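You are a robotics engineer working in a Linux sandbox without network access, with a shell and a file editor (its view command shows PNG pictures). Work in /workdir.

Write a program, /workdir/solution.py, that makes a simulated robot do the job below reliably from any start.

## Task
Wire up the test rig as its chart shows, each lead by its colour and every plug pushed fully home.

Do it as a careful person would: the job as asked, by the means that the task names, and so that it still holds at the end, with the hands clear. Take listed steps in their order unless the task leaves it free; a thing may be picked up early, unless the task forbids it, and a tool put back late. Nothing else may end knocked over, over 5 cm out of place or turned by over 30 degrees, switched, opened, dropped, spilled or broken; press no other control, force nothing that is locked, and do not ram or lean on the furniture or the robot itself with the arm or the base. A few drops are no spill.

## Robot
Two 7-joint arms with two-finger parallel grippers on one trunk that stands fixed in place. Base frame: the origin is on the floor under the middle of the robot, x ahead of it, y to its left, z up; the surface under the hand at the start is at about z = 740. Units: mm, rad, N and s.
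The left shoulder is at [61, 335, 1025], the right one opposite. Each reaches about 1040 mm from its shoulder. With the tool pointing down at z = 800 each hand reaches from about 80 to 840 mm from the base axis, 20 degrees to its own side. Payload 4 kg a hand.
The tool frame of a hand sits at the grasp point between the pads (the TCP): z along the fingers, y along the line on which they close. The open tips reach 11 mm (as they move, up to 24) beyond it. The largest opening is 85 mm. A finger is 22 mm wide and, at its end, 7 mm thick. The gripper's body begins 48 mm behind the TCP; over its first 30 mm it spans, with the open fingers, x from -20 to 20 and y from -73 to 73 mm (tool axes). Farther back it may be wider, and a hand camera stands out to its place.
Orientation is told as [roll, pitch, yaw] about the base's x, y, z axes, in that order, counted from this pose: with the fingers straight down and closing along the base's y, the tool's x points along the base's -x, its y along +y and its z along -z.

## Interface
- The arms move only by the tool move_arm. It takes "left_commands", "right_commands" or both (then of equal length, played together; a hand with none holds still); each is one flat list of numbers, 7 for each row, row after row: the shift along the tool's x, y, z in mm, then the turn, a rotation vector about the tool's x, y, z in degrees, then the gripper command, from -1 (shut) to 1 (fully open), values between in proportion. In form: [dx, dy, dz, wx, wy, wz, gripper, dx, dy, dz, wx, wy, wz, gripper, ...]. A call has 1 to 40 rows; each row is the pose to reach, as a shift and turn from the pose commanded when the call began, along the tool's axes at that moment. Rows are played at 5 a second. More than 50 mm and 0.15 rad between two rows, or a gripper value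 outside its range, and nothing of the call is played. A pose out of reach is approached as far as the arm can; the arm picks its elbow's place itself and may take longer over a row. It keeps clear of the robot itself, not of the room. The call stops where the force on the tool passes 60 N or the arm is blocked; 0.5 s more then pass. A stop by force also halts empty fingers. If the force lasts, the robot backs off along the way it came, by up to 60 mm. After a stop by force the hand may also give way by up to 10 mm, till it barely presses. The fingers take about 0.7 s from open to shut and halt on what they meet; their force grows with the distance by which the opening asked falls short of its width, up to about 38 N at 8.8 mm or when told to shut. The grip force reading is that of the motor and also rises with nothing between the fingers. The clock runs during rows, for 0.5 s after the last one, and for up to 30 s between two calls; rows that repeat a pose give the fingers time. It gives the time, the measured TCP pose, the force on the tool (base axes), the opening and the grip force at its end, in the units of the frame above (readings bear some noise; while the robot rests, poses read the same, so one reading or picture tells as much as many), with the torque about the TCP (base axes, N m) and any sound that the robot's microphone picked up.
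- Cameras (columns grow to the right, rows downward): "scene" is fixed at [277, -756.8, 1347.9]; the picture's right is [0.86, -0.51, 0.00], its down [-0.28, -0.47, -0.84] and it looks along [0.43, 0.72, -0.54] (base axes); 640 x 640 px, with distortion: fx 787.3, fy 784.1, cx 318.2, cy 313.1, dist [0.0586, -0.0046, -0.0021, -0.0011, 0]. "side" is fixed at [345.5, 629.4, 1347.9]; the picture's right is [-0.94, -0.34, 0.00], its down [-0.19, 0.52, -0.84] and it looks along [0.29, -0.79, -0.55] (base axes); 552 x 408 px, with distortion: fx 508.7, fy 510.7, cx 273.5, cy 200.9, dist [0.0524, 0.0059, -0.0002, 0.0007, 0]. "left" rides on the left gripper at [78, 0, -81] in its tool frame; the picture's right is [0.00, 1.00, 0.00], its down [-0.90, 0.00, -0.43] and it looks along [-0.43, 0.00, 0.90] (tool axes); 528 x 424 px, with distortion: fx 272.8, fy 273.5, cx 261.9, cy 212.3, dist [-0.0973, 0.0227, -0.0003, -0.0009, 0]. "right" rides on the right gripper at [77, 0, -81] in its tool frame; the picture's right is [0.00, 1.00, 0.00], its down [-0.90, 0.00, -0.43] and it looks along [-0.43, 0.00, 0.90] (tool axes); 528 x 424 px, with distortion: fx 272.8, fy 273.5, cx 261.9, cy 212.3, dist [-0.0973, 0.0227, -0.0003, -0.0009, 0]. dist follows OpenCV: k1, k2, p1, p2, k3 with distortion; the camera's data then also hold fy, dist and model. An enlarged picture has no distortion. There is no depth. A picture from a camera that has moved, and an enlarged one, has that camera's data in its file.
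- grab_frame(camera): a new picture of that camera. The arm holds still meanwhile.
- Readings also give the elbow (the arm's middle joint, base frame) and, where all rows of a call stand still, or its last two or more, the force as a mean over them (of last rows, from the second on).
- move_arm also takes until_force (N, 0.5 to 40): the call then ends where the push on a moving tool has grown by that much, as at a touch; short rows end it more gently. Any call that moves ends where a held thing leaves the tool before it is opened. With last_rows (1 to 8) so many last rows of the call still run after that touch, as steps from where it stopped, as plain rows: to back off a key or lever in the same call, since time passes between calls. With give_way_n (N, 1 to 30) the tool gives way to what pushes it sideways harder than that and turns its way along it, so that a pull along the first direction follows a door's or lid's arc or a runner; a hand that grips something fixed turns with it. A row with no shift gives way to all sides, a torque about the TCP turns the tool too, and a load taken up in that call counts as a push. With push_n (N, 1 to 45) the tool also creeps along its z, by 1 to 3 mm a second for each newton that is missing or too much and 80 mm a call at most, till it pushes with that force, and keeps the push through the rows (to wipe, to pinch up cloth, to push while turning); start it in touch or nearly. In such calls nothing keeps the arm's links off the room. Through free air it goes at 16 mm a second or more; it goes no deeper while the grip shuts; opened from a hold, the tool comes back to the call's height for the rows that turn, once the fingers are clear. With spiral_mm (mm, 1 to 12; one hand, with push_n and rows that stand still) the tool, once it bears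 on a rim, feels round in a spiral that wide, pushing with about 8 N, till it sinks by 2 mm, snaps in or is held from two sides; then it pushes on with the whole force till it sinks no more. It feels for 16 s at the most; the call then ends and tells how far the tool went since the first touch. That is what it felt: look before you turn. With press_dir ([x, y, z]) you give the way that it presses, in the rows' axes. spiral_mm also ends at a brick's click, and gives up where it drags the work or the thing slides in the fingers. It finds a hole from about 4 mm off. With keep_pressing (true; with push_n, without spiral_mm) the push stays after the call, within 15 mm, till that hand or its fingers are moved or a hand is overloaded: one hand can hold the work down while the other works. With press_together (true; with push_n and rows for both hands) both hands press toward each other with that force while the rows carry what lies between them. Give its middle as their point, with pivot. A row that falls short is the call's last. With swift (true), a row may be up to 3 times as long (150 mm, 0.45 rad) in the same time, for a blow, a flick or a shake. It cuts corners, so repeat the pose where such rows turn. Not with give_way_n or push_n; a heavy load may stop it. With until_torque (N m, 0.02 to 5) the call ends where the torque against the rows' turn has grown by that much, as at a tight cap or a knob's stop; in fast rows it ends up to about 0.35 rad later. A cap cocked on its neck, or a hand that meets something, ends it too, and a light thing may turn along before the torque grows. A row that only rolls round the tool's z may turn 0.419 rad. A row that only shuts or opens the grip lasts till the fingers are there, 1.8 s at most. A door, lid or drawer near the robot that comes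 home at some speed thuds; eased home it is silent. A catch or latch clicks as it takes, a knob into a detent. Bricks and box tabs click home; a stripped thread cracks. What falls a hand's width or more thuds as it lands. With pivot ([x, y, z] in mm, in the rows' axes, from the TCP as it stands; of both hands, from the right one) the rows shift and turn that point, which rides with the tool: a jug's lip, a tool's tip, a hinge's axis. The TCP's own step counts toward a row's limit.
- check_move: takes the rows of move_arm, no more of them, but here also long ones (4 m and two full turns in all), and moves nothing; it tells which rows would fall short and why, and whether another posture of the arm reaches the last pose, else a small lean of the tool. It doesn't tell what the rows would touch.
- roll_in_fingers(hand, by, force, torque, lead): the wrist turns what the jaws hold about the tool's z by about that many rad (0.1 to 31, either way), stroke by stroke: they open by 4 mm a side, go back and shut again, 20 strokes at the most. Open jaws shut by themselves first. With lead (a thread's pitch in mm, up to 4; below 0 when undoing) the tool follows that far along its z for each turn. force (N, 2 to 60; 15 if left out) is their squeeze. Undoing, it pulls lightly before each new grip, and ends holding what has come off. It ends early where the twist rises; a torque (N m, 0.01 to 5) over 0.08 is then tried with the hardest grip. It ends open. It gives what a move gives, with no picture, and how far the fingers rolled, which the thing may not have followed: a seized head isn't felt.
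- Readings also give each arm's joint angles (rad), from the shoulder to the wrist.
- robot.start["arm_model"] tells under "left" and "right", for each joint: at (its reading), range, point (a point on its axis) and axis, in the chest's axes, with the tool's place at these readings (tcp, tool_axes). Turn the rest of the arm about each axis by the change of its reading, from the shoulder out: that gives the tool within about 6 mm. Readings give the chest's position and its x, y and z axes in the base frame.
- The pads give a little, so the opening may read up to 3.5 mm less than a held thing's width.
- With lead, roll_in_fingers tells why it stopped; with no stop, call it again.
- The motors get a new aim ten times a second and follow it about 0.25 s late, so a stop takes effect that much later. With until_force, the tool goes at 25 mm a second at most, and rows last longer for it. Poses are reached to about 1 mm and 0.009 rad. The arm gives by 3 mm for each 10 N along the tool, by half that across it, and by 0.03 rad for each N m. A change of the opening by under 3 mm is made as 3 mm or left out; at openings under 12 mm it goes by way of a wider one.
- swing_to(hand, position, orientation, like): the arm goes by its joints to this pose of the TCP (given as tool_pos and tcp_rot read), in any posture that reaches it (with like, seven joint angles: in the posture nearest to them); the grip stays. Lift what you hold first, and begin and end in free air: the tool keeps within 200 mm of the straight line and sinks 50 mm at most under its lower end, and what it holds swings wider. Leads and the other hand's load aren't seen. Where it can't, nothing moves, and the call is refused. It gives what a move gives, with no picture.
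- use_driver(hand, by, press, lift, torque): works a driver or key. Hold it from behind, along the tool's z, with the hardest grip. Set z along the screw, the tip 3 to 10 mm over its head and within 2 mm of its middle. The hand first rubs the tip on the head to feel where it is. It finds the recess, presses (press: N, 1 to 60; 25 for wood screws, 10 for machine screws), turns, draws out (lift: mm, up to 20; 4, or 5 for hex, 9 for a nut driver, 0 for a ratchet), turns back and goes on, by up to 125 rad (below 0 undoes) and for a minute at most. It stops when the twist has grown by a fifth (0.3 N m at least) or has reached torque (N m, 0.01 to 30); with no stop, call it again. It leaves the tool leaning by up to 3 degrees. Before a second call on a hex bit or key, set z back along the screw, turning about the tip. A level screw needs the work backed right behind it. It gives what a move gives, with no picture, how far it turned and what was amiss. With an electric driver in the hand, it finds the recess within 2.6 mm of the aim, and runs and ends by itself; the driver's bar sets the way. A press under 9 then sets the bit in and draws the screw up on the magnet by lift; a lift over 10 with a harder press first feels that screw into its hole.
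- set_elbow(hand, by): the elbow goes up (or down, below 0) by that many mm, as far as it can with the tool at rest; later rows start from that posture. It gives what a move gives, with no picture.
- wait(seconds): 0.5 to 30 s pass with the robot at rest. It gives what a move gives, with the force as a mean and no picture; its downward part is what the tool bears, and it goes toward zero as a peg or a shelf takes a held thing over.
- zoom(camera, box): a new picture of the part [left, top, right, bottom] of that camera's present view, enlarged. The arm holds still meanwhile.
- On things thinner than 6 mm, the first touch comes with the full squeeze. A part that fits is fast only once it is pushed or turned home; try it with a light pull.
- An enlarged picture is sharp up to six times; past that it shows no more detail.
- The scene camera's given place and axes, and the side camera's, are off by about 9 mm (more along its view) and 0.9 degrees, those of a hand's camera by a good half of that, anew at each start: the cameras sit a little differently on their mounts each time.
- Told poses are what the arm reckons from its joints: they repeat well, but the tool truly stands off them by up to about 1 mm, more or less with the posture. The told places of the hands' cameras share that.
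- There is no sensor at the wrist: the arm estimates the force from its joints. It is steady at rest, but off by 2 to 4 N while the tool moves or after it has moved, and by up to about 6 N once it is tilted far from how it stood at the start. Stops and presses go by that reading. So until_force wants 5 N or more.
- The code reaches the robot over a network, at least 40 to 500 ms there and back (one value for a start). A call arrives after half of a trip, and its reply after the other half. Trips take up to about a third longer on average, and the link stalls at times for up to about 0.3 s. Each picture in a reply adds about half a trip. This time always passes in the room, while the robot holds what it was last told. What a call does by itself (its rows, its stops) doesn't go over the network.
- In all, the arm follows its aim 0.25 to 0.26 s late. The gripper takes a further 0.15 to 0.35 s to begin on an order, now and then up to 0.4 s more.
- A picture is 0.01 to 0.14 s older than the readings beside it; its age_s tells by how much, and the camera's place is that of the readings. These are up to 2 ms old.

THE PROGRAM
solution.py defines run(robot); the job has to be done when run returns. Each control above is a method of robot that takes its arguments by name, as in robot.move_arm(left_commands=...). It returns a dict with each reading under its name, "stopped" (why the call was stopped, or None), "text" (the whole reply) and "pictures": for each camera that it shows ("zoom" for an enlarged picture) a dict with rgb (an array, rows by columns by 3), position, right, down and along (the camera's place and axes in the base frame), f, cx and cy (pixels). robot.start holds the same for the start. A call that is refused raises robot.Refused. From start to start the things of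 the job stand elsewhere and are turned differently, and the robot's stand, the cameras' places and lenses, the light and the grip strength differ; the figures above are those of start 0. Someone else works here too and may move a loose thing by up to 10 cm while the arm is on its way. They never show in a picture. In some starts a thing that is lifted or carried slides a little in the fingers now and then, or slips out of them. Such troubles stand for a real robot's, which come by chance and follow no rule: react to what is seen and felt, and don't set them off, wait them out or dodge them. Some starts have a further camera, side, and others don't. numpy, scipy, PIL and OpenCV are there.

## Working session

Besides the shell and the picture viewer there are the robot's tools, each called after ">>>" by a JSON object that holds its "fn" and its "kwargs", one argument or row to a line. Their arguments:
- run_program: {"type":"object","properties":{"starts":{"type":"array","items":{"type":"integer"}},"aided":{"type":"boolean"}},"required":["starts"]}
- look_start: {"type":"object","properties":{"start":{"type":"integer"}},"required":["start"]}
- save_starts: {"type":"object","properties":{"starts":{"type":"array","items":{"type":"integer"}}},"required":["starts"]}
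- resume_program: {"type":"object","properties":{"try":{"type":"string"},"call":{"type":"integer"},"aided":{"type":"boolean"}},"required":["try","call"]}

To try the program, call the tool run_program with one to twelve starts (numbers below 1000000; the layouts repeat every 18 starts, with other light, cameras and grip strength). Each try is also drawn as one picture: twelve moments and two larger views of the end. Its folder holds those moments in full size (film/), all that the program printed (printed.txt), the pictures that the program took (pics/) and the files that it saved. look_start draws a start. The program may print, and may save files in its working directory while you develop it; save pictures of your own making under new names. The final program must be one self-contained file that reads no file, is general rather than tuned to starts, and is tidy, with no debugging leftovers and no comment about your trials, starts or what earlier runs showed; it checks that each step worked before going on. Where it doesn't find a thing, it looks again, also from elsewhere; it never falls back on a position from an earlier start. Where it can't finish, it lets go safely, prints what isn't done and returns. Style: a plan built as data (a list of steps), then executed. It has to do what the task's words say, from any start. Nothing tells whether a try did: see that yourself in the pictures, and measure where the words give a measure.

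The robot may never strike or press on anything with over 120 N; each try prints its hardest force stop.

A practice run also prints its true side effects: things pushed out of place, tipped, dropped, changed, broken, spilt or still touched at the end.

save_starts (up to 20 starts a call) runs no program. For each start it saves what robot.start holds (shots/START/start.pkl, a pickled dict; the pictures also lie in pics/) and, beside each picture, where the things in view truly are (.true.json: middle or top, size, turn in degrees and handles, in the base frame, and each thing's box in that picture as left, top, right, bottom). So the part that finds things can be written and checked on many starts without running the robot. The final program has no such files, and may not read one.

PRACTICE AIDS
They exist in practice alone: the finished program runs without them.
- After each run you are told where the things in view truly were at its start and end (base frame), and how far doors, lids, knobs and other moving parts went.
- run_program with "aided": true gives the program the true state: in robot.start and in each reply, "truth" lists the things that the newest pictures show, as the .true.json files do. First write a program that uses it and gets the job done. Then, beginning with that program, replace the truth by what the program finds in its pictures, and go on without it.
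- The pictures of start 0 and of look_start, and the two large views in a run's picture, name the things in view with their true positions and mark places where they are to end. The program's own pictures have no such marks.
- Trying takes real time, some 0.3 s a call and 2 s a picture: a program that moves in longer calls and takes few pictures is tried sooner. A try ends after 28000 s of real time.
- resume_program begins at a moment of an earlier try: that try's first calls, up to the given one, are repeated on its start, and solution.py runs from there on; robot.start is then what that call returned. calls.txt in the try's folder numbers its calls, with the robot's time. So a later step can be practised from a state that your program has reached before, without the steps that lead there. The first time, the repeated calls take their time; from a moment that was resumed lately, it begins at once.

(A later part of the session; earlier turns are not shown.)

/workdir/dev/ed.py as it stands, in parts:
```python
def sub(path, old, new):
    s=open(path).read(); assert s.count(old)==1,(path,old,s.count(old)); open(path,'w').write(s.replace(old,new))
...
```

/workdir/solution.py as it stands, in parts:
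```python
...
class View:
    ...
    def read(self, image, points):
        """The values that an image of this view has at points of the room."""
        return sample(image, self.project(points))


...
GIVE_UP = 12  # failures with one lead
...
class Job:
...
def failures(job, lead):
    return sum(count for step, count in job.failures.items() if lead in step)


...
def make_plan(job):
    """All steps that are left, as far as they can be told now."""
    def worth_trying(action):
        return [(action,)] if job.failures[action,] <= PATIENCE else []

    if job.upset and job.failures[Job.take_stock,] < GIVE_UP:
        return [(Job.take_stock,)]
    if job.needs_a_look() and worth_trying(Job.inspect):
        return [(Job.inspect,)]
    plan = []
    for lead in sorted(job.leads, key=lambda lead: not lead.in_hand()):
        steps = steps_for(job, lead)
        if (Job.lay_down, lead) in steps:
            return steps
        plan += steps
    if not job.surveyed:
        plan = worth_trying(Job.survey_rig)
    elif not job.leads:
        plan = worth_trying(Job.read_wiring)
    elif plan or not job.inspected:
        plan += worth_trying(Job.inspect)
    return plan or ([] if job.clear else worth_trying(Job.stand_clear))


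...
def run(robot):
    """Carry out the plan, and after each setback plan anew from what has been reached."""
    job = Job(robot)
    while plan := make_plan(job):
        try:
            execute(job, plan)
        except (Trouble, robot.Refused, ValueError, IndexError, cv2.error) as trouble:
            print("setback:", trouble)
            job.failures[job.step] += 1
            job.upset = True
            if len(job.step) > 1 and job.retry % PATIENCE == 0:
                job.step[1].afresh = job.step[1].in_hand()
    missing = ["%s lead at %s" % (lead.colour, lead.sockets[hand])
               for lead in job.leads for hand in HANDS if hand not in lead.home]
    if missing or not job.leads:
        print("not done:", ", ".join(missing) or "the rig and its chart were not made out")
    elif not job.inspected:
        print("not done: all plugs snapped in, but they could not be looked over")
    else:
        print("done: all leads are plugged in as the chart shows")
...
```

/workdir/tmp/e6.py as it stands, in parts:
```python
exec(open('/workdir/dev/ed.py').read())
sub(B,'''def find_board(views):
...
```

```bash
cd /workdir; cat src/a_base.py
```

```text
"""Wire up the test rig as its chart shows, with two hands and their cameras.

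Units are mm, N and degrees. A pose is a 4 x 4 matrix in the base frame.
"""
from collections import Counter

import cv2
import numpy as np
from scipy.ndimage import binary_fill_holes, distance_transform_edt, gaussian_filter1d
from scipy.optimize import least_squares
from scipy.sparse import coo_matrix
from scipy.sparse.csgraph import dijkstra
from scipy.spatial import cKDTree
from scipy.spatial.transform import Rotation

# --------------------------------------------------------------------------
# What the robot and the parts are like
# --------------------------------------------------------------------------

HANDS = ("left", "right")
OTHER = {"left": "right", "right": "left"}
SIDE = {"left": 1.0, "right": -1.0}
TABLE_Z = 740.0
UP = np.array([0.0, 0.0, 1.0])

PAD_CORNER = np.array([11.0, 0.0, 24.0])  # tool frame, on the camera's side
POSTURE = (-0.4, 0.9, -1.65, 1.45, 1.0, 1.6, 2.1)  # joint angles: elbow out, fingers down
LENS = np.array([77.5, 0.0, -81.0])  # tool frame
LENS_AXES = np.array([[0, 1, 0], [-0.902, 0, -0.431], [-0.431, 0, 0.902]])
LENS_F, LENS_CENTRE, LENS_SIZE = 273.0, np.array([262.0, 212.0]), np.array([528, 424])

# Balls (x, y, z, radius) that cover a hand with its fingers nearly shut.
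HAND_BALLS = np.array(
    [(0, side * y, z, radius) for side in (1, -1) for y, z, radius in
     ((8, 13, 15), (12, -8, 16), (24, -30, 22), (37, -52, 22), (47, -72, 22), (22, -90, 25))]
    + [(0, 0, -65, 25), (0, 0, -125, 42), (0, 0, -165, 42), (0, 0, -210, 42), (0, 0, -260, 48), (0, 0, -310, 55),
       (78, 0, -98, 22), (52, 0, -115, 15), (62, 28, -158, 26), (62, -28, -158, 26), (-42, 0, -107, 28)], float)
SHOULDER, WRIST = np.array([61.0, 335.0, 1025.0]), np.array([0.0, 0.0, -310.0])

# The rig's frame lies in the controller's socket B: x to the rear, y to the left.
SOCKETS = {
    "motor A": (28.1, -89.3, 29.8),
    "motor B": (0.1, -89.3, 29.8),
    "motor C": (-27.9, -89.3, 29.8),
    "controller A": (28.0, 0.0, 0.0),
    "controller B": (0.0, 0.0, 0.0),
    "controller C": (-28.0, 0.0, 0.0),
    "controller RX": (-22.1, 54.3, 0.0),
    "receiver CH2": (-35.2, 121.6, -15.9),
    "receiver CH1": (-35.2, 151.7, -15.9),
    "servo IN": (40.0, 167.7, 14.2),
}
SLOTS = ("controller RX", "receiver CH2", "receiver CH1", "servo IN")
RIG_HEIGHT = 49.2  # of the rig's frame over the table
BOARD_Z = -39.0
BOARD_X, BOARD_Y = (-80.0, 70.0), (-135.0, 195.0)

# Hue, its spread, and the saturation from which a pixel counts.
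COLOURS = {
    "blue": (224.0, 14.0, 0.38),
    "yellow": (47.0, 7.0, 0.52),
    "orange": (20.0, 6.5, 0.56),
    "green": (140.0, 26.0, 0.32),
    "purple": (266.0, 17.0, 0.32),
}
WOOD = (32.0, 7.0, 0.36)
BRASS = (31.0, 12.0, 0.42)

SNAP, POP = "snap", "pop"  # the sounds of a plug that goes home and of one that comes out


class Trouble(Exception):
    """A step did not do what it should."""


# --------------------------------------------------------------------------
# Geometry
# --------------------------------------------------------------------------

def pose(rotation=None, position=(0, 0, 0)):
    result = np.eye(4)
    if rotation is not None:
        result[:3, :3] = rotation
    result[:3, 3] = position
    return result


def turn(axis, degrees):
    return Rotation.from_euler(axis, degrees, degrees=True).as_matrix()


def spin(vector):
    return Rotation.from_rotvec(vector).as_matrix()


def spin_of(rotation):
    return Rotation.from_matrix(rotation).as_rotvec()


def carry(frame, points):
    """Points given in a frame, told in the frame's parent."""
    return np.asarray(points, float) @ frame[:3, :3].T + frame[:3, 3]


def inverse(frame):
    return pose(frame[:3, :3].T, -frame[:3, :3].T @ frame[:3, 3])


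def shifted(frame, shift):
    return pose(frame[:3, :3], frame[:3, 3] + shift)


def backed(tool, distance):
    return shifted(tool, -distance * tool[:3, 2])


def about(point, yaw):
    """A turn about the upright line through a point."""
    return pose(turn("z", yaw), point - turn("z", yaw) @ point)


def between(first, second, share):
    step = spin_of(first[:3, :3].T @ second[:3, :3])
    return pose(first[:3, :3] @ spin(share * step), first[:3, 3] + share * (second[:3, 3] - first[:3, 3]))


def unit(vector):
    return vector / np.linalg.norm(vector, axis=-1, keepdims=True)


def heading(vector):
    return np.degrees(np.arctan2(vector[1], vector[0]))


def wrap(angle, period=360.0):
    return (angle + period / 2) % period - period / 2


def angle_between(first, second):
    """The turn from one pose to another."""
    return np.degrees(np.arccos(np.clip(((first[:3, :3] * second[:3, :3]).sum() - 1) / 2, -1, 1)))


def grid(*axes):
    return np.stack(np.meshgrid(*axes, indexing="ij"), -1).astype(float)


def aim(yaw, lean=0.0, roll=0.0):
    """Fingers down and turned by yaw; the wrist leans to the camera's side and rolls to the right."""
    return turn("z", yaw) @ turn("x", roll) @ turn("y", -lean) @ np.diag([-1.0, 1.0, -1.0])


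def tool_at(rotation, point, offset=PAD_CORNER):
    """The tool pose that brings a point of the tool to a point of the room."""
    return pose(rotation, np.asarray(point, float) - rotation @ offset)


def tool_seeing(rotation, point, distance, angle=10.0):
    """The tool pose whose camera has a point that far off, clear of the fingers."""
    sight = np.array([-np.sin(np.radians(angle)), 0.0, np.cos(np.radians(angle))])
    return tool_at(rotation, point, LENS + distance * sight)


def hands_gap(first, second):
    """The room between two hands at these tool poses."""
    centres = carry(first, HAND_BALLS[:, :3])[:, None] - carry(second, HAND_BALLS[:, :3])
    return (np.linalg.norm(centres, axis=-1) - HAND_BALLS[:, 3, None] - HAND_BALLS[:, 3]).min()


def strides(now, goal, step, swing):
    """How many steps of that many mm and degrees lead from poses to poses, both given by hand."""
    need = max(max(np.linalg.norm((goal[hand] - now[hand])[:3, 3]) / step, angle_between(now[hand], goal[hand]) / swing)
               for hand in goal)
    return int(np.ceil(need - 1e-3))


def passing_gap(now, goal):
    """The least room between the hands on the straight way from poses to poses."""
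    return min(hands_gap(*(between(now[hand], goal[hand], share) for hand in HANDS))
               for share in np.linspace(0, 1, strides(now, goal, 20.0, 5.0) + 1))


def detours(now, goal):
    """Poses at which the hands may pause to get past each other, the plainest first."""
    for apart in (0, 20, 40, 65):
        for shares in ((0.5, 0.5), (0, 1), (1, 0), (0, 0.5), (0.5, 0), (0, 0), (1, 1)):
            left, right = (between(now[hand], goal[hand], share) for hand, share in zip(HANDS, shares))
            away = apart * unit((carry(left, [0, 0, -100]) - carry(right, [0, 0, -100])) * [1, 1, 0])
            yield {"left": shifted(left, away), "right": shifted(right, -away)}


def shoulder(hand):
    return SHOULDER * [1, SIDE[hand], 1]


def stretch(hand, tool):
    """How far the wrist is from the shoulder."""
    return np.linalg.norm(carry(tool, WRIST) - shoulder(hand))


def eased(hand, tool, least=275.0):
    """A pose, set more upright if that is needed to keep the wrist so far from the shoulder."""
    axis = unit(np.cross(UP, tool[:3, 2]) + 1e-9)
    choices = (pose(spin(axis * angle) @ tool[:3, :3], tool[:3, 3]) for angle in np.radians(np.arange(0, 41, 2)))
    return next((choice for choice in choices if stretch(hand, choice) >= least), tool)


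# --------------------------------------------------------------------------
# Pictures
# --------------------------------------------------------------------------

class Camera:
    """What has been learnt of a hand's camera: its seat and its white."""

    def __init__(self):
        self.seat = np.eye(4)
        self.white = None

    def learn_white(self, rgb):
        pixels = rgb.reshape(-1, 3).astype(np.float32)
        top, low = pixels.max(1), pixels.min(1)
        pale = (top > np.percentile(top, 55)) & (low > 0.62 * top)
        self.white = np.median(pixels[pale if pale.any() else top > 0], axis=0)


class View:
    """A picture with its geometry, and the tools as they stood."""

    def __init__(self, picture, hand, camera, tools, widths):
        self.hand, self.camera, self.tools, self.widths = hand, camera, tools, widths
        self.rgb = picture["rgb"]
        self.size = np.array(self.rgb.shape[1::-1])
        self.told = pose(np.array([picture[k] for k in ("right", "down", "along")]).T, picture["position"])
        self.focal = np.array([picture["f"], picture.get("fy", picture["f"])], float)
        self.centre = np.array([picture["cx"], picture["cy"]], float)
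        self.dist = np.array(picture.get("dist", np.zeros(5)), float)
        self.cache = {}

    @property
    def frame(self):
        return self.told @ self.camera.seat

    @property
    def eye(self):
        return self.frame[:3, 3]

    def project(self, points, seat=None):
        frame = self.frame if seat is None else self.told @ seat
        local = (np.asarray(points, float) - frame[:3, 3]) @ frame[:3, :3]
        flat = local[..., :2] / np.maximum(local[..., 2:], 1e-3)
        if self.dist.any():
            square = np.minimum((flat ** 2).sum(-1, keepdims=True), 2.5)
            flat = flat * (1 + self.dist[0] * square + self.dist[1] * square ** 2)
        return self.centre + self.focal * flat

    def scale(self, point):
        """Pixels for a millimetre at a point."""
        return self.focal[0] / max((point - self.eye) @ self.frame[:3, 2], 1.0)

    def holds(self, pixels, margin=0):
        return ((pixels >= margin) & (pixels <= self.size - 1 - margin)).all(-1)

    def hsv(self):
        if "hsv" not in self.cache:
            smooth = cv2.GaussianBlur(self.rgb.astype(np.float32), (0, 0), 1.0 if self.focal[0] > 600 else 0.6)
            self.cache["hsv"] = cv2.cvtColor((smooth + 1) / self.camera.white, cv2.COLOR_RGB2HSV)
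        return self.cache["hsv"]

    def tone(self):
        """The colours on a scale where dark and light edges count about alike."""
        if "tone" not in self.cache:
            smooth = cv2.GaussianBlur(self.rgb.astype(np.float32), (0, 0), 0.9)
            self.cache["tone"] = np.sqrt((smooth + 6) / self.camera.white)
        return self.cache["tone"]

    def likeness(self, colour):
        """For each pixel, from 0 to 1, how well it fits a colour."""
        if colour not in self.cache:
            hue, spread, least = colour
            h, s, v = cv2.split(self.hsv())
            near = np.exp(-0.5 * (wrap(h - hue) / spread / 1.25) ** 4)
            self.cache[colour] = (near * ramp(s, least, 0.1) * ramp(v, 0.07, 0.04)).astype(np.float32)
        return self.cache[colour]

    def read(self, image, points):
        """The values that an image of this view has at points of the room."""
        return sample(image, self.project(points))


def ramp(values, middle, half):
    return np.clip((values - middle + half) / (2 * half), 0.0, 1.0)


def sample(image, pixels):
    """Bilinear values at pixels of any shape; zero outside the image."""
    flat = np.clip(pixels.reshape(-1, 2), -9, 9999).astype(np.float32)
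    count = len(flat)
    flat = np.vstack([flat, np.zeros((-count % 1024, 2), np.float32)]).reshape(-1, 1024, 2)
    values = cv2.remap(image, flat, None, cv2.INTER_LINEAR, borderMode=cv2.BORDER_CONSTANT)
    return values.reshape(-1, *image.shape[2:])[:count].reshape(pixels.shape[:-1] + image.shape[2:])


def disc(radius):
    size = 2 * int(round(radius)) + 1
    return cv2.getStructuringElement(cv2.MORPH_ELLIPSE, (size, size))


# --------------------------------------------------------------------------
# The arms
# --------------------------------------------------------------------------

class Arms:
    """Moves both hands by poses, and keeps their latest readings."""

    def __init__(self, robot):
        self.robot = robot
        self.readings = dict(robot.start)
        self.cameras = {hand: Camera() for hand in HANDS}
        self.commanded = {hand: self.tool(hand) for hand in HANDS}
        self.opening = {hand: min(85.0, self.width(hand)) for hand in HANDS}
        self.heard = set()

    def tool(self, hand):
        angles = Rotation.from_euler("xyz", self.readings[hand + "_tcp_rot"]).as_matrix()
        return pose(angles @ aim(0), self.readings[hand + "_tool_pos"])

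    def width(self, hand):
        return float(self.readings[hand + "_grip_width"])

    def force(self, hand):
        return np.array(self.readings[hand + "_ft_force"], float)

    def note(self, reply):
        self.readings.update(reply)
        sounds = " ".join(line for line in reply.get("text", "").splitlines() if "heard" in line)
        self.heard |= {sound for sound in (SNAP, POP) if sound in sounds}
        return reply

    def rows(self, hand, poses):
        back, numbers = inverse(self.commanded[hand]), []
        for target in poses:
            step = back @ target
            numbers += [*step[:3, 3], *np.degrees(spin_of(step[:3, :3])), self.opening[hand] / 42.5 - 1]
        return [float(number) for number in numbers]

    def play(self, tracks, **options):
        """One call: a list of poses for each hand. Returns why it stopped."""
        commands = {hand + "_commands": self.rows(hand, track) for hand, track in tracks.items()}
        reply = self.note(self.robot.move_arm(**commands, **options))
        for hand, track in tracks.items():
            self.commanded[hand] = self.tool(hand) if reply["stopped"] else track[-1]
        return reply["stopped"]

    def tracks(self, waypoints, step):
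        hands = [hand for hand in HANDS if any(hand in waypoint for waypoint in waypoints)]
        now = {hand: self.commanded[hand] for hand in hands}
        tracks = {hand: [] for hand in hands}
        for waypoint in waypoints:
            goal = {**now, **waypoint}
            count = strides(now, goal, step, 7.5) or int(waypoint is waypoints[-1])
            for hand in hands:
                tracks[hand] += [between(now[hand], goal[hand], (k + 1) / count) for k in range(count)]
            now = goal
        return tracks

    def route(self, waypoints):
        """The waypoints, with a detour wherever the hands would touch."""
        now, route = self.commanded, []
        for waypoint in waypoints:
            waypoint = {hand: eased(hand, tool) for hand, tool in waypoint.items()}
            goal = {**now, **waypoint}
            least = min(hands_gap(*now.values()) - 2.0, hands_gap(*goal.values()) - 2.0, 4.0)
            if hands_gap(*goal.values()) < min(hands_gap(*now.values()) - 3.0, 0.0):
                raise Trouble("the hands would touch")
            if passing_gap(now, goal) < least:
                pause = next((pause for pause in detours(now, goal)
                              if passing_gap(now, pause) > least and passing_gap(pause, goal) > least), None)
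                if pause is None:
                    raise Trouble("the hands can't get past each other")
                route, waypoint = route + [pause], goal
            now, route = goal, route + [waypoint]
        return route

    def move(self, *waypoints, step=40.0, rest=0):
        """Go through waypoints, each a dict of poses by hand, in free air."""
        tracks = {hand: track + track[-1:] * rest for hand, track in self.tracks(self.route(waypoints), step).items()}
        for hand in tracks:
            self.spread_elbow(hand)
        for first in range(0, len(next(iter(tracks.values()))), 40):
            stopped = self.play({hand: track[first:first + 40] for hand, track in tracks.items()})
            if not stopped and max(map(self.lag, tracks)) > 5.0:
                stopped = self.play({hand: [self.commanded[hand]] * 2 for hand in tracks})
            short = [hand for hand in tracks if self.lag(hand) > 5.0]
            for hand in tracks:
                if (rest or short) and np.linalg.norm(self.force(hand)) < 12.0:
                    self.commanded[hand] = self.tool(hand)
            if stopped or short:
                raise Trouble(stopped or "the %s hand fell short of its aim" % short[0])

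    def reaches(self, hand, *poses):
        reply = self.robot.check_move(**{hand + "_commands": self.rows(hand, poses)})
        return "would fall short" not in reply["text"]

    def swing(self, hand, target):
        """Go to a pose by the joints, into the posture that the work is done in."""
        angles = Rotation.from_matrix(target[:3, :3] @ aim(0).T).as_euler("xyz")
        self.note(self.robot.swing_to(hand=hand, position=target[:3, 3].tolist(), orientation=angles.tolist(),
                                      like=list(POSTURE)))
        self.commanded[hand] = self.tool(hand)

    def joints(self, hand):
        return np.array(self.readings[hand + "_joint angles"])

    def in_posture(self, hand):
        return (np.abs(self.joints(hand) - POSTURE) < 1.5).all()

    def spread_elbow(self, hand):
        """Keep the elbow out to the side, where neither wrist nor shoulder flips over or runs to its end."""
        tool, elbow = self.tool(hand), np.array(self.readings[hand + "_elbow"]) - shoulder(hand)
        axis = unit(carry(tool, WRIST) - shoulder(hand))
        spoke = elbow - axis * (elbow @ axis)
        best = np.linalg.norm(spoke) * unit(UP - axis * axis[2])[2] * np.cos(np.radians(72))
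        drop = min(spoke[2] - best, 280 * (1.85 - self.joints(hand)[5]))
        if drop > 55 and tool[2, 3] > TABLE_Z + 160 and self.in_posture(hand):
            self.note(self.robot.set_elbow(hand=hand, by=-float(drop)))

    def lag(self, hand):
        gap = inverse(self.commanded[hand]) @ self.tool(hand)
        return max(np.linalg.norm(gap[:3, 3]), 100 * np.linalg.norm(spin_of(gap[:3, :3])))

    def grip(self, hand, opening):
        self.opening[hand] = opening
        self.play({hand: [self.commanded[hand]] * 3})
        return self.width(hand)

    def view(self, hand, picture):
        camera = self.cameras[hand]
        if camera.white is None:
            camera.learn_white(picture["rgb"])
        return View(picture, hand, camera, {h: self.tool(h) for h in HANDS}, {h: self.width(h) for h in HANDS})

    def look(self, hand):
        return self.view(hand, self.note(self.robot.grab_frame(camera=hand))["pictures"][hand])

    def zoom(self, hand, points, margin):
        """An enlarged picture that holds these points with a margin in mm."""
        lens = self.tool(hand) @ pose(LENS_AXES.T, LENS) @ self.cameras[hand].seat
        local = carry(inverse(lens), np.atleast_2d(points))
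        depth = np.maximum(local[:, 2:], 30.0)
        pixels, pad = LENS_CENTRE + LENS_F * local[:, :2] / depth, LENS_F * margin / depth
        low, high = (pixels - pad).min(0), (pixels + pad).max(0)
        half = LENS_SIZE / 2 * np.clip(((high - low) / LENS_SIZE).max(), 1 / 6, 1.0)
        middle = np.clip((low + high) / 2, half, LENS_SIZE - half)
        box = [int(round(value)) for value in (*(middle - half), *(middle + half))]
        return self.view(hand, self.note(self.robot.zoom(camera=hand, box=box))["pictures"]["zoom"])
```

```bash
cd /workdir; sed -n 340,385p runs/044_start2004/log.txt | cut -c1-230; echo ...; sed -n 434,520p runs/044_start2004/log.txt | cut -c1-230 | grep -v "^ *p[0-9]" | tail -40
```

```text
    choice  tool z [ 68.3 -56.2 -46.7] yaw -47
    p119 plugs [] true []
    p120 plugs [] true []
    p121 plugs [(array([ 83.8, -16.9, -25.2]), 'tilt', array([ 20.9, -15.5,  50.7]), 'yaw 21', 'err', None)] true 
    choice  tool z [ 63.2  26.7 -72.7] yaw -2
    DETOUR
    p122 plugs [] true []
    DETOUR
    p123 plugs [(array([31.3, -4.1, -1.2]), 'tilt', array([-36.8,   8.5,  42.7]), 'yaw 60', 'err', None)] true 
    choice FACE -55 tool z [ 75.  -51.5 -41.5] yaw -19
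    p124 plugs [(array([ 2.8, 30.9, 11.6]), 'tilt', array([-35.4, -41.8,  15.7]), 'yaw 139', 'err', None)] true 
    choice  tool z [ 91.   15.8 -38.3] yaw -25
    p125 plugs [(array([-1.7, -0.4, -0.2]), 'tilt', array([ 19.5, -50.9,  16.7]), 'yaw 20', 'err', None)] true 
    choice  tool z [ 81.8  38.3 -42.8] yaw -13
    p126 plugs [(array([-1.6,  0.2,  0.1]), 'tilt', array([  4.7, -54.3,  16.7]), 'yaw 3', 'err', None)] true 
    choice  tool z [ 81.4  37.7 -44.2] yaw -15
    grip left 0 -> 11.2 corner [586.1  13.  915.8]
    margins [((-1.24, 6), 870), ((0.21, 6), 1303)]
[732 s c522 p126] measure_plugs green [] w 11.2 11.2
    DETOUR
    held left corner [-0.7  0.7 10.8] lean 60.6 agree ['67/90', '39/81'] err None
    held right corner [1.1 1.2 6. ] lean 53.3 agree ['32/60', '67/88'] err None
    margins [((-1.65, 6), 1221), ((0.5, 4), 1261)]
[738 s c527 p130] plug_in green ['right'] w 11.2 10.8
    ring left [array([0.7, 0.6])]
    ring right [array([-1.2, -0. ])]
    held right corner [1.2 0.4 6.3] lean 53.4 agree ['40/60', '53/71'] err None
      ! c543 ['heard: snap']
        tip [ 0.4 -0.1 -4.2] rot [-0.1 -0.5  0.1] F [-2.9 -0.8  8.2] cmd [-1.5 -0.3 -4.2] 10.8
        tip [ 0.3 -0.1 -8.8] rot [ 0.  -0.1  0.2] F [-2.6  0.   0.2] cmd [-1.9  0.2 -4.4] 10.8
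    pressed True 10
    grip right 17.5 -> 17.9 corner [630.6 156.9 779. ]
      ! c547 ['right hand out of reach, approached as far as the arm can: row 1 (row 1: the arm would meet the other arm; short by 7.0 mm and 0.0 rad)']
    MOVE the right hand fell short of its aim withdraw 1456 [('right', array([ -0. ,  -0.1, 100.4]), 662, array([ 0.5,  1.3, -1.4,  1.1,  1.5,  1.6,  1.6]))]
setback: the right hand fell short of its aim
[762 s c548 p133] take_stock  [] w 11.2 17.9
    grip right 26.0 -> 26.0 corner [515.4 155.4 833.5]
      ! c550 ['right hand out of reach, approached as far as the arm can: row 1 (row 1: the arm would meet the other arm; short by 15.0 mm and 0.0 rad)']
    MOVE the right hand fell short of its aim let_go 1447 [('right', array([-12. ,  -0.4,  43.4]), 633, array([ 0.5,  1.3, -1.4,  1.1,  1.5,  1.6,  1.6]))]
setback: the right hand fell short of its aim
[766 s c551 p133] take_stock  [] w 11.2 26.0
    grip right 26.0 -> 26.0 corner [515.4 155.4 833.4]
      ! c553 ['right hand out of reach, approached as far as the arm can: row 1 (row 1: the arm would meet the other arm; short by 15.0 mm and 0.0 rad)']
    MOVE the right hand fell short of its aim let_go 1447 [('right', array([-12. ,  -0.4,  43.4]), 633, array([ 0.5,  1.3, -1.4,  1.1,  1.5,  1.6,  1.6]))]
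setback: the right hand fell short of its aim
[768 s c554 p133] take_stock  [] w 11.2 26.0
...
setback: the right hand fell short of its aim
[798 s c584 p133] plug_in green ['left'] w 10.8 26.0
    ring left []
    ring right [array([-0.6, -0.5])]
    held left corner [-0.   0.6 10.8] lean 62.4 agree ['61/81', '38/70'] err None
      ! c598 ['heard: snap']
        tip [-0.1 -0.1 -3.4] rot [-0.1 -0.2 -0. ] F [-3.4  2.2  7.8] cmd [-0.2 -0.9 -2.5] 10.8
        tip [ 0.3 -0.3 -8.2] rot [ 0.   0.  -0.4] F [0.6 1.9 1. ] cmd [-0.1 -1.9 -2.5] 10.8
    pressed True 10
    grip left 17.5 -> 17.9 corner [704.7 171.9 814.1]
    margins [((-1.77, 6), 1150), ((0.48, 6), 1112)]
[819 s c602 p135] inspect  [] w 17.9 26.0
    elbow left 1383.1 -> 1237.9 [ 0.2 -0.3 -0.5] [-0.3  1.1 -1.6  1.5  1.3  1.5  2. ]
    standing left ['pr 0.3', 'pl -0.1', 'gr -1.0', 'gl 0.1']
    standing right ['pr 0.0', 'pl 0.4', 'gr -0.2', 'gl -0.0']
    standing left ['br -0.1', 'bl -0.6', 'yr -0.1', 'yl 0.3', 'or 0.1', 'ol 0.2']
    standing right ['br -0.1', 'bl -0.5', 'yr 0.1', 'yl 0.3', 'or 0.2', 'ol -0.1']
    margins [((0.49, 4), 1200), ((0.53, 4), 1184)]
[824 s c608 p139] stand_clear  [] w 17.9 26.0
    margins [((0.6, 6), 1277), ((0.55, 6), 1269)]
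done: all leads are plugged in as the chart shows
```

```bash
cd /workdir; sed -n 272,338p src/g_job.py; cat dev/build.sh; cat dev/ed.py
```

```text
        arms.move({hand: backed(front, 20)}, {hand: front}, {hand: grip}, step=12, rest=1)
        if abs(arms.grip(hand, 0) - kind.width) > 1.3:
            self.let_go(hand)
            raise Trouble("the fingers did not get the %s plug" % lead.colour)
        lead.held[hand] = squared(inverse(arms.tool(hand)) @ plug)

    def let_go(self, hand):
        self.arms.grip(hand, OPEN)
        self.arms.move({hand: backed(self.arms.commanded[hand], 45)}, step=15)

    def withdraw(self, hand, opening):
        """Let go, then draw the hand away and point its fingers down, so that no cord stays hooked on them."""
        tool = self.arms.commanded[hand]
        ahead = unit(np.cross(tool[:3, 1], UP))
        self.arms.grip(hand, opening)
        clear = tool_at(aim(heading(ahead), 15), carry(tool, PAD_CORNER) - 115 * ahead + 30 * UP)
        self.arms.move({hand: backed(tool, 45)}, {hand: clear}, step=15, rest=2)
        self.arms.move({hand: raised(clear)})

    def take_first(self, lead):
        """The free hand takes the plug that hangs farther from the hand that holds the cord."""
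        holder, hand = lead.by_cord, OTHER[lead.by_cord]
        guess = pose(upright(inward(hand, 45)), HUB)
        far = turn("z", inward(holder, 45))[:, 0] - UP * (lead.off_middle > 15) * 2
        self.arms.opening[hand] = OPEN
        hang = self.other_side(hand) @ self.hang_pose(lead)
        self.arms.move({holder: hang, hand: backed(guess @ grip_on(lead.kind), 75)}, rest=6)
        self.take(lead, hand, guess, 50, lambda plugs: max(plugs, key=lambda plug: plug[:3, 3] @ far, default=None))
        lead.by_cord = None
        self.let_go(holder)

    def take_second(self, lead):
        """The other plug now hangs from the first: below it if the cord is thin, beside it if it is stiff."""
        arms, (holder,) = self.arms, lead.held
        hand = OTHER[holder]
        if lead.kind.flat:
            hold = self.other_side(hand) @ tool_at(aim(0, 8, inward(holder, 20)), HUB + [0, SIDE[holder] * 20, 75])
            guess, lean = pose(upright(inward(hand, 17)), HUB + [12, 0, -108]), 49
        else:
            toward, tilt = -turn("z", inward(hand, 45))[:, 0], (0, 0.55, -0.25)[self.retry % PATIENCE]
            hold = pose(upright(inward(holder, 45), UP + tilt * toward), HUB) @ inverse(lead.held[holder])
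            guess = pose(upright(inward(hand, 52), UP + 0.22 * toward), HUB + (45 + 40 * tilt) * toward - 58 * UP)
            lean = 45
        arms.opening[hand] = OPEN
        near = backed(guess @ grip_on(lead.kind, lean), 75)
        tight = passing_gap(arms.commanded, {**arms.commanded, hand: near}) < 10
        aside = shifted(arms.commanded[hand], [-40, SIDE[hand] * 110, -40]) if tight else near
        arms.move({hand: aside}, {holder: hold, hand: near}, rest=4)
        corner = carry(hold, PAD_CORNER)
        self.take(lead, hand, guess, lean, lambda plugs: min(
            (plug for plug in plugs if np.linalg.norm(plug[:3, 3] - corner) > 28),
            key=lambda plug: np.linalg.norm((plug - guess)[:3, 3]), default=None))

    def grips_plug(self, lead, hand):
        return abs(self.arms.width(hand) - lead.kind.width) < 1.8

    def fit_held(self, lead, hand, views, shifts, degrees):
        """The pose in the room of the plug in a hand, or None if the views do not agree on one."""
        if not all(self.grips_plug(lead, holder) for holder in lead.held):
            raise Trouble("a %s plug has slipped from the fingers" % lead.colour)
        expected = self.arms.tool(hand) @ squared(lead.held[hand])
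        prior, fits = near_to(expected, shifts, degrees), []
        for ahead, up, tilt in ((0, 0, 0), (0, -5, 0), (4, 0, -12), (-4, 0, 12), (0, 5, 0), (5, -4, 0), (-5, -4, 0)):
            fits.append(fit_plug(views, lead.colour, lead.kind, expected @ pose(turn("y", tilt), [ahead, 0, up]), prior))
            if all(agree.sum() > max(25, 0.6 * len(agree)) for agree in fits[-1][1]):
                break
        plug, agreement = max(fits, key=lambda fit: sum(np.sqrt(agree.sum()) for agree in fit[1]))
#!/bin/sh
cd /workdir/src; cat [a-x]_*.py "$@" > ../solution.py
def sub(path, old, new):
    s=open(path).read(); assert s.count(old)==1,(path,old,s.count(old)); open(path,'w').write(s.replace(old,new))
def cut(path, start, end, new):
    s=open(path).read(); a=s.index(start); b=s.index(end,a) if end else len(s); open(path,'w').write(s[:a]+new+s[b:])
A,B,C,D,E,F,G,H,Y=['/workdir/src/'+n+'.py' for n in 'a_base b_rig c_chart d_lead e_plug f_poses g_job h_plan y_dbg'.split()]
```

```bash
cd /workdir; grep -n -E "^\[|setback" runs/044_start2002/log.txt | cut -c1-150 | sed -n 1,140p | tail -75
```

```text
119:[217 s c181 p48] plug_in yellow ['left'] w 10.2 16.6
130:[237 s c201 p50] pick_up orange [] w 16.6 16.6
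137:[256 s c212 p52] take_first orange [] w 24.0 3.2
145:setback: FORCED lay down
146:[268 s c221 p54] take_stock  [] w 9.9 26.2
148:[268 s c221 p54] lay_down orange [] w 9.9 26.2
151:[286 s c230 p56] pick_up orange [] w 25.9 26.2
158:[306 s c241 p58] take_first orange [] w 3.2 23.0
166:[319 s c250 p60] take_second orange [] w 26.2 10.2
173:[330 s c257 p62] measure_plugs orange [] w 9.9 10.2
177:[332 s c262 p66] plug_in orange ['right'] w 10.2 10.2
187:[356 s c286 p69] plug_in orange ['left'] w 9.9 17.3
197:[376 s c307 p71] pick_up purple [] w 16.6 17.3
203:[393 s c317 p73] take_first purple [] w 0.6 24.0
211:setback: FORCED lay down
212:[406 s c326 p75] take_stock  [] w 25.9 10.9
214:[406 s c326 p75] lay_down purple [] w 25.9 10.9
217:[425 s c335 p77] pick_up purple [] w 25.9 25.9
223:[444 s c345 p79] take_first purple [] w 0.6 22.7
231:[458 s c354 p81] take_second purple [] w 25.9 10.9
242:setback: the fingers did not get the purple plug
243:[480 s c367 p84] take_stock  [] w 26.2 10.9
245:[480 s c367 p84] take_second purple [] w 26.2 10.9
255:[498 s c377 p87] measure_plugs purple [] w 10.9 10.9
260:[502 s c383 p91] plug_in purple ['right'] w 10.9 10.9
270:[526 s c405 p94] plug_in purple ['left'] w 10.9 17.9
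283:[546 s c426 p98] pick_up green [] w 17.9 17.9
289:[563 s c436 p100] take_first green [] w 1.6 24.0
297:setback: FORCED lay down
298:[576 s c445 p102] take_stock  [] w 26.2 10.9
300:[576 s c445 p102] lay_down green [] w 26.2 10.9
303:[594 s c454 p104] pick_up green [] w 26.2 25.9
309:[612 s c464 p106] take_first green [] w 0.6 22.7
317:[626 s c473 p108] take_second green [] w 25.9 10.9
327:[643 s c483 p111] measure_plugs green [] w 11.2 10.9
332:setback: the green plug sits badly in the left hand
333:[652 s c489 p113] take_stock  [] w 25.6 10.9
335:[652 s c489 p113] take_second green [] w 25.6 10.9
343:[668 s c497 p115] measure_plugs green [] w 10.9 10.9
347:[671 s c502 p119] plug_in green ['right'] w 11.2 10.9
362:[700 s c530 p124] plug_in green ['left'] w 10.9 17.9
375:[724 s c553 p128] inspect  [] w 17.9 17.9
387:setback: the green plug is not home in receiver CH1
389:[734 s c564 p136] unplug green ['left'] w 17.9 17.9
393:[747 s c570 p136] take_second green [] w 11.2 17.9
404:setback: the fingers did not get the green plug
405:[771 s c584 p139] take_stock  [] w 10.9 25.9
407:[771 s c584 p139] take_second green [] w 10.9 25.9
422:setback: the fingers did not get the green plug
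423:[792 s c600 p144] take_stock  [] w 10.9 25.9
425:[792 s c600 p144] lay_down green [] w 10.9 25.9
430:[812 s c610 p146] pick_up green [] w 25.9 25.9
432:setback: the green lead is not in sight
433:[858 s c656 p170] take_stock  [] w 22.7 22.7
435:[858 s c656 p170] pick_up green [] w 22.7 22.7
445:[895 s c682 p176] take_first green [] w 1.3 22.7
451:setback: the right hand fell short of its aim
452:[911 s c690 p178] take_stock  [] w 1.3 25.9
454:[911 s c690 p178] take_first green [] w 1.3 25.9
464:setback: stopped in row 10 (right hand): the arm was blocked; the commanded pose is now the measured one
465:[941 s c701 p182] take_stock  [] w 1.3 25.9
467:[941 s c701 p182] take_first green [] w 1.3 25.9
471:setback: the left hand fell short of its aim
472:[946 s c703 p182] take_stock  [] w 1.3 25.9
474:[946 s c703 p182] lay_down green [] w 1.3 25.9
478:[968 s c713 p184] pick_up green [] w 25.9 25.9
484:[995 s c732 p190] take_first green [] w 1.6 22.7
506:setback: the green plug does not come to rest
507:[1031 s c757 p200] take_stock  [] w 1.3 25.9
509:[1031 s c757 p200] take_first green [] w 1.3 25.9
523:[1053 s c772 p205] take_second green [] w 26.2 11.2
550:setback: stopped in row 7 (left hand): the arm was blocked (hand on something outside); the commanded pose is now the measured one
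551:[1115 s c808 p221] take_stock  [] w 26.2 10.9
553:[1115 s c808 p221] lay_down green [] w 26.2 10.9
556:[1136 s c817 p223] stand_clear  [] w 26.2 25.9
```

```bash
cd /workdir; sed -n 317,430p runs/044_start2002/log.txt | cut -c1-200; ls runs/044_start2002 | head; ls runs/044_start2002 | wc -l; cat dev/mk.py
```

```text
[626 s c473 p108] take_second green [] w 25.9 10.9
    elbow left 1315.0 -> 1238.0 [ 0.4 -0.4 -0.7] [-0.1  1.1 -1.7  2.1  1.9  1.6  1.3]
    p109 plugs [(array([-13.7, -43.5,   1.7]), 'tilt', array([ 12.7, -48.5,  27.2]), 'yaw 21', 'err', None)] true 
    choice  tool z [ 75.6  53.7 -37.4] yaw 15
    p110 plugs [(array([-2.1,  1.3,  1.4]), 'tilt', array([  2.2, -50.3,  26.8]), 'yaw 9', 'err', None)] true 
    choice  tool z [ 80.2  47.4 -36.4] yaw 11
    p111 plugs [(array([-0.1, -0.6, -0.1]), 'tilt', array([  6.2, -49.7,  27.2]), 'yaw 14', 'err', None)] true 
    choice  tool z [ 80.5  46.7 -36.6] yaw 10
    grip left 0 -> 11.2 corner [539.  -40.5 910.4]
    margins [((0.2, 6), 1217), ((0.56, 6), 1324)]
[643 s c483 p111] measure_plugs green [] w 11.2 10.9
    DETOUR
    held left corner [-11.3  -2.7   8. ] lean 47.0 agree ['52/80', '66/93'] err None
    grip left 26.0 -> 25.6 corner [ 556.    53.9 1001.1]
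    elbow left 1363.0 -> 1265.9 [-0.1 -0.3 -0.2] [-0.5  1.  -1.7  1.9  1.5  0.9  2.2]
setback: the green plug sits badly in the left hand
[652 s c489 p113] take_stock  [] w 25.6 10.9
    margins [((0.52, 6), 1266), ((0.48, 4), 1252)]
[652 s c489 p113] take_second green [] w 25.6 10.9
    elbow left 1351.1 -> 1233.9 [-0.1 -0.2 -0.1] [-0.1  1.1 -1.7  2.1  1.9  1.6  1.3]
    p114 plugs [(array([ -7.1, -52.8,  -9. ]), 'tilt', array([-21.2,   7.4,  52.4]), 'yaw 19', 'err', None)] true 
    choice  tool z [ 92.4 -12.6 -36.2] yaw -2
    p115 plugs [(array([0.1, 0.8, 0.7]), 'tilt', array([-12.3,  23.5,  50.4]), 'yaw -29', 'err', None)] true 
    choice  tool z [ 95.2 -13.5 -27.6] yaw -4
    grip left 0 -> 10.9 corner [542.8 -46.3 900. ]
    margins [((0.17, 6), 1217), ((0.55, 6), 1325)]
[668 s c497 p115] measure_plugs green [] w 10.9 10.9
    held left corner [ 0.1 -0.6  7.1] lean 53.6 agree ['53/69', '42/65'] err None
    held right corner [4.1 2.1 6. ] lean 55.6 agree ['14/86', '26/103'] err None
    margins [((-0.08, 6), 1427), ((0.48, 4), 1252)]
[671 s c502 p119] plug_in green ['right'] w 11.2 10.9
    elbow left 1291.1 -> 1206.0 [0.3 0.  0.1] [-1.1  1.1 -1.5  2.2  1.9  0.5  2.3]
    ring left [array([0.2, 0.5])]
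    ring right [array([-1.8, -0.4])]
    held right corner [2.6 0.8 5.9] lean 51.8 agree ['41/61', '54/90'] err None
    ring left [array([0.3, 0.5])]
    ring right [array([-1.9, -0.4])]
    held right corner [2.7 0.8 5.9] lean 52.3 agree ['44/62', '53/73'] err None
      ! c526 ['heard: snap']
        tip [ 0.7 -0.1 -4.9] rot [-0.1 -0.1 -0.3] F [-1.6  2.3 16.8] cmd [ -2.7  -1.8 -10.4] 10.9
        tip [ 0.5 -0.1 -8.7] rot [-0.1  0.3  0.3] F [-1.6  2.3  2. ] cmd [ -3.8  -1.7 -11.5] 10.9
    pressed True 14
    grip right 17.5 -> 17.9 corner [631.7 108.7 779.8]
      ! c529 ['heard: pop']
    margins [((0.17, 6), 1116), ((0.33, 6), 1113)]
[700 s c530 p124] plug_in green ['left'] w 10.9 17.9
    ring left [array([0.3, 0.2])]
    ring right [array([ 0.9, -2. ])]
    held left corner [ 2.  -0.8  6.7] lean 49.0 agree ['61/73', '34/61'] err None
    ring left [array([0.4, 0.2])]
    ring right [array([ 0.8, -2. ])]
    held left corner [ 1.5 -0.4  6.7] lean 49.6 agree ['48/68', '32/61'] err None
      ! c549 ['heard: snap']
        tip [ 0.7 -0.3 -5.2] rot [-0.8 -0.5  0.6] F [ 2.   1.3 11.8] cmd [-2.6 -0.9 -5. ] 10.9
        tip [ 0.5 -0.1 -9.1] rot [-0.3 -0.4  0.3] F [-2.   2.1  3.7] cmd [-3.8 -0.9 -5.9] 10.9
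    pressed True 12
    grip left 17.5 -> 17.9 corner [706.1 120.8 809.3]
    margins [((0.32, 6), 1070), ((0.58, 4), 1163)]
[724 s c553 p128] inspect  [] w 17.9 17.9
    standing left ['pl -0.4', 'pr 1.0', 'gl 0.0']
    standing right ['pl 0.0', 'pr 0.2', 'gl -0.5']
    ring left [array([-0.4,  0.5])]
    standing left ['bl -0.6', 'br -0.0', 'yl -0.0', 'yr 0.0', 'ol 0.3', 'or 0.1']
    standing right ['bl -1.1', 'br -0.8', 'yl 0.3', 'yr -0.3', 'ol 0.7', 'or 0.4']
    standing left ['pl 0.0', 'pr 1.2', 'gl -0.2']
    standing right ['pl 0.0', 'pr 0.1', 'gl -0.6']
    ring left [array([-0.6, -0.2])]
    standing left ['pl 0.0', 'pr 0.7', 'gl -0.4']
    standing right ['pl 0.0', 'pr -0.0']
    ring left [array([-0.2,  1.2])]
setback: the green plug is not home in receiver CH1
    margins [((0.26, 4), 1144), ((0.24, 4), 1195)]
[734 s c564 p136] unplug green ['left'] w 17.9 17.9
    grip left 0 -> 11.2 corner [705.3 120.9 809.7]
      ! c569 ['heard: pop']
    margins [((0.46, 6), 1086), ((0.53, 6), 1261)]
[747 s c570 p136] take_second green [] w 11.2 17.9
    p137 plugs [(array([-2.2,  3.7, 43.7]), 'tilt', array([35.8, 10.1, 43.2]), 'yaw -69', 'err', None)] true 
    choice FACE 55 tool z [ 74.  -30.1 -60.1] yaw 4
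    elbow right 1310.1 -> 1245.8 [-0.1  0.1  0. ] [-0.1  1.  -1.8  2.1  1.9  1.6  1.3]
    p138 plugs [(array([-1.5, -7.1,  1.3]), 'tilt', array([ 8.8, 35.7, 43.6]), 'yaw -14', 'err', None)] true 
    choice  tool z [ 78.1 -26.7 -56.4] yaw 4
    p139 plugs [(array([-0.1,  0.4,  0. ]), 'tilt', array([10.5, 35.3, 43.5]), 'yaw -17', 'err', None)] true 
    choice  tool z [ 79.  -24.4 -56.2] yaw 6
    grip right 0 -> 0.0 corner [564.2  -0.6 952. ]
    grip right 26.0 -> 25.9 corner [564.2  -0.6 952. ]
    elbow right 1293.0 -> 1236.1 [ 0.2 -0.1  0. ] [ 0.4  1.1 -1.3  1.6  1.8  1.9  1.6]
setback: the fingers did not get the green plug
[771 s c584 p139] take_stock  [] w 10.9 25.9
    margins [((0.23, 6), 1262), ((0.19, 6), 1236)]
[771 s c584 p139] take_second green [] w 10.9 25.9
    elbow right 1310.0 -> 1246.1 [-0.1  0.1 -0.1] [-0.1  1.  -1.6  2.1  1.9  1.5  1.3]
    p140 plugs [(array([-2.8,  4.7, 43.4]), 'tilt', array([ 1.8, 32.2, 47. ]), 'yaw 20', 'err', None)] true 
    choice  tool z [ 74.2  -0.6 -67.1] yaw 34
    DETOUR
    p141 plugs [(array([0.5, 0.1, 0.2]), 'tilt', array([26.8, 20.4, 46. ]), 'yaw -10', 'err', None)] true 
    choice  tool z [ 72.2 -12.  -68.1] yaw 25
    p142 plugs [(array([-3.5,  0.5,  0.7]), 'tilt', array([25.7, 25.4, 44.1]), 'yaw -36', 'err', None)] true 
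    choice  tool z [ 69.5 -32.3 -64.2] yaw 2
    p143 plugs [(array([-1.3, -0.8, -0.5]), 'tilt', array([15.8, 34.1, 42.9]), 'yaw -23', 'err', None)] true 
    choice  tool z [ 67.9 -46.  -57.2] yaw -9
    p144 plugs [(array([-0.4, -0.6,  0.3]), 'tilt', array([12.9, 36.3, 42. ]), 'yaw -19', 'err', None)] true 
    choice  tool z [ 67.  -49.9 -54.9] yaw -11
    grip right 0 -> 0.0 corner [560.9   3.7 951.5]
    grip right 26.0 -> 25.9 corner [560.9   3.7 951.5]
setback: the fingers did not get the green plug
[792 s c600 p144] take_stock  [] w 10.9 25.9
    margins [((0.38, 6), 1335), ((0.24, 6), 1246)]
[792 s c600 p144] lay_down green [] w 10.9 25.9
    DETOUR
    elbow right 1395.1 -> 1299.1 [-0.1 -0.2 -0.8] [-0.5  0.9 -1.7  1.6  0.9  1.7  2. ]
    grip left 26.0 -> 25.9 corner [477.8 114.2 759.5]
    margins [((0.01, 7), 1136), ((0.24, 6), 1241)]
[812 s c610 p146] pick_up green [] w 25.9 25.9
001__surveyrig_left.pkl
002__surveyrig_right.pkl
003__surveyrig_left.pkl
004__surveyrig_right.pkl
005__surveyrig_left.pkl
006__surveyrig_right.pkl
007__surveyrig_left.pkl
008__surveyrig_right.pkl
009__surveyrig_left.pkl
010__surveyrig_right.pkl
230
import sys,pickle,cv2,os
for i,f in enumerate(sys.argv[1:]):
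    d=pickle.load(open(f,'rb')); cv2.imwrite('tmp/k_%02d_%s_%s.png'%(i,f.split('/')[1][-4:],os.path.basename(f)[:14]), d['pic']['rgb'][...,::-1])
```

```bash
cd /workdir; cat > /tmp/e.py <<'EOF'
exec(open('/workdir/dev/ed.py').read())
sub(H,"if job.upset and job.failures[Job.take_stock,] < GIVE_UP:","if job.upset and worth_trying(Job.take_stock):")
sub(H,"""            job.failures[job.step] += 1
            job.upset = True
""","""            if job.step != (Job.take_stock,):
                del job.failures[Job.take_stock,]
            job.failures[job.step] += 1
            job.upset = True
""")
EOF
python3 /tmp/e.py; sh dev/build.sh; awk 'length>122{print FILENAME": "FNR}' solution.py; python3 -m pyflakes solution.py 2>&1 | head; wc -l solution.py; python3 -c "import ast;ast.parse(open('solution.py').read())"; grep -n -i -E "open\(|pickle|truth|debug|trial|start [0-9]" solution.py; cp solution.py dev/final_045.py
```

```text
python3.13: No module named pyflakes
1839 solution.py
```

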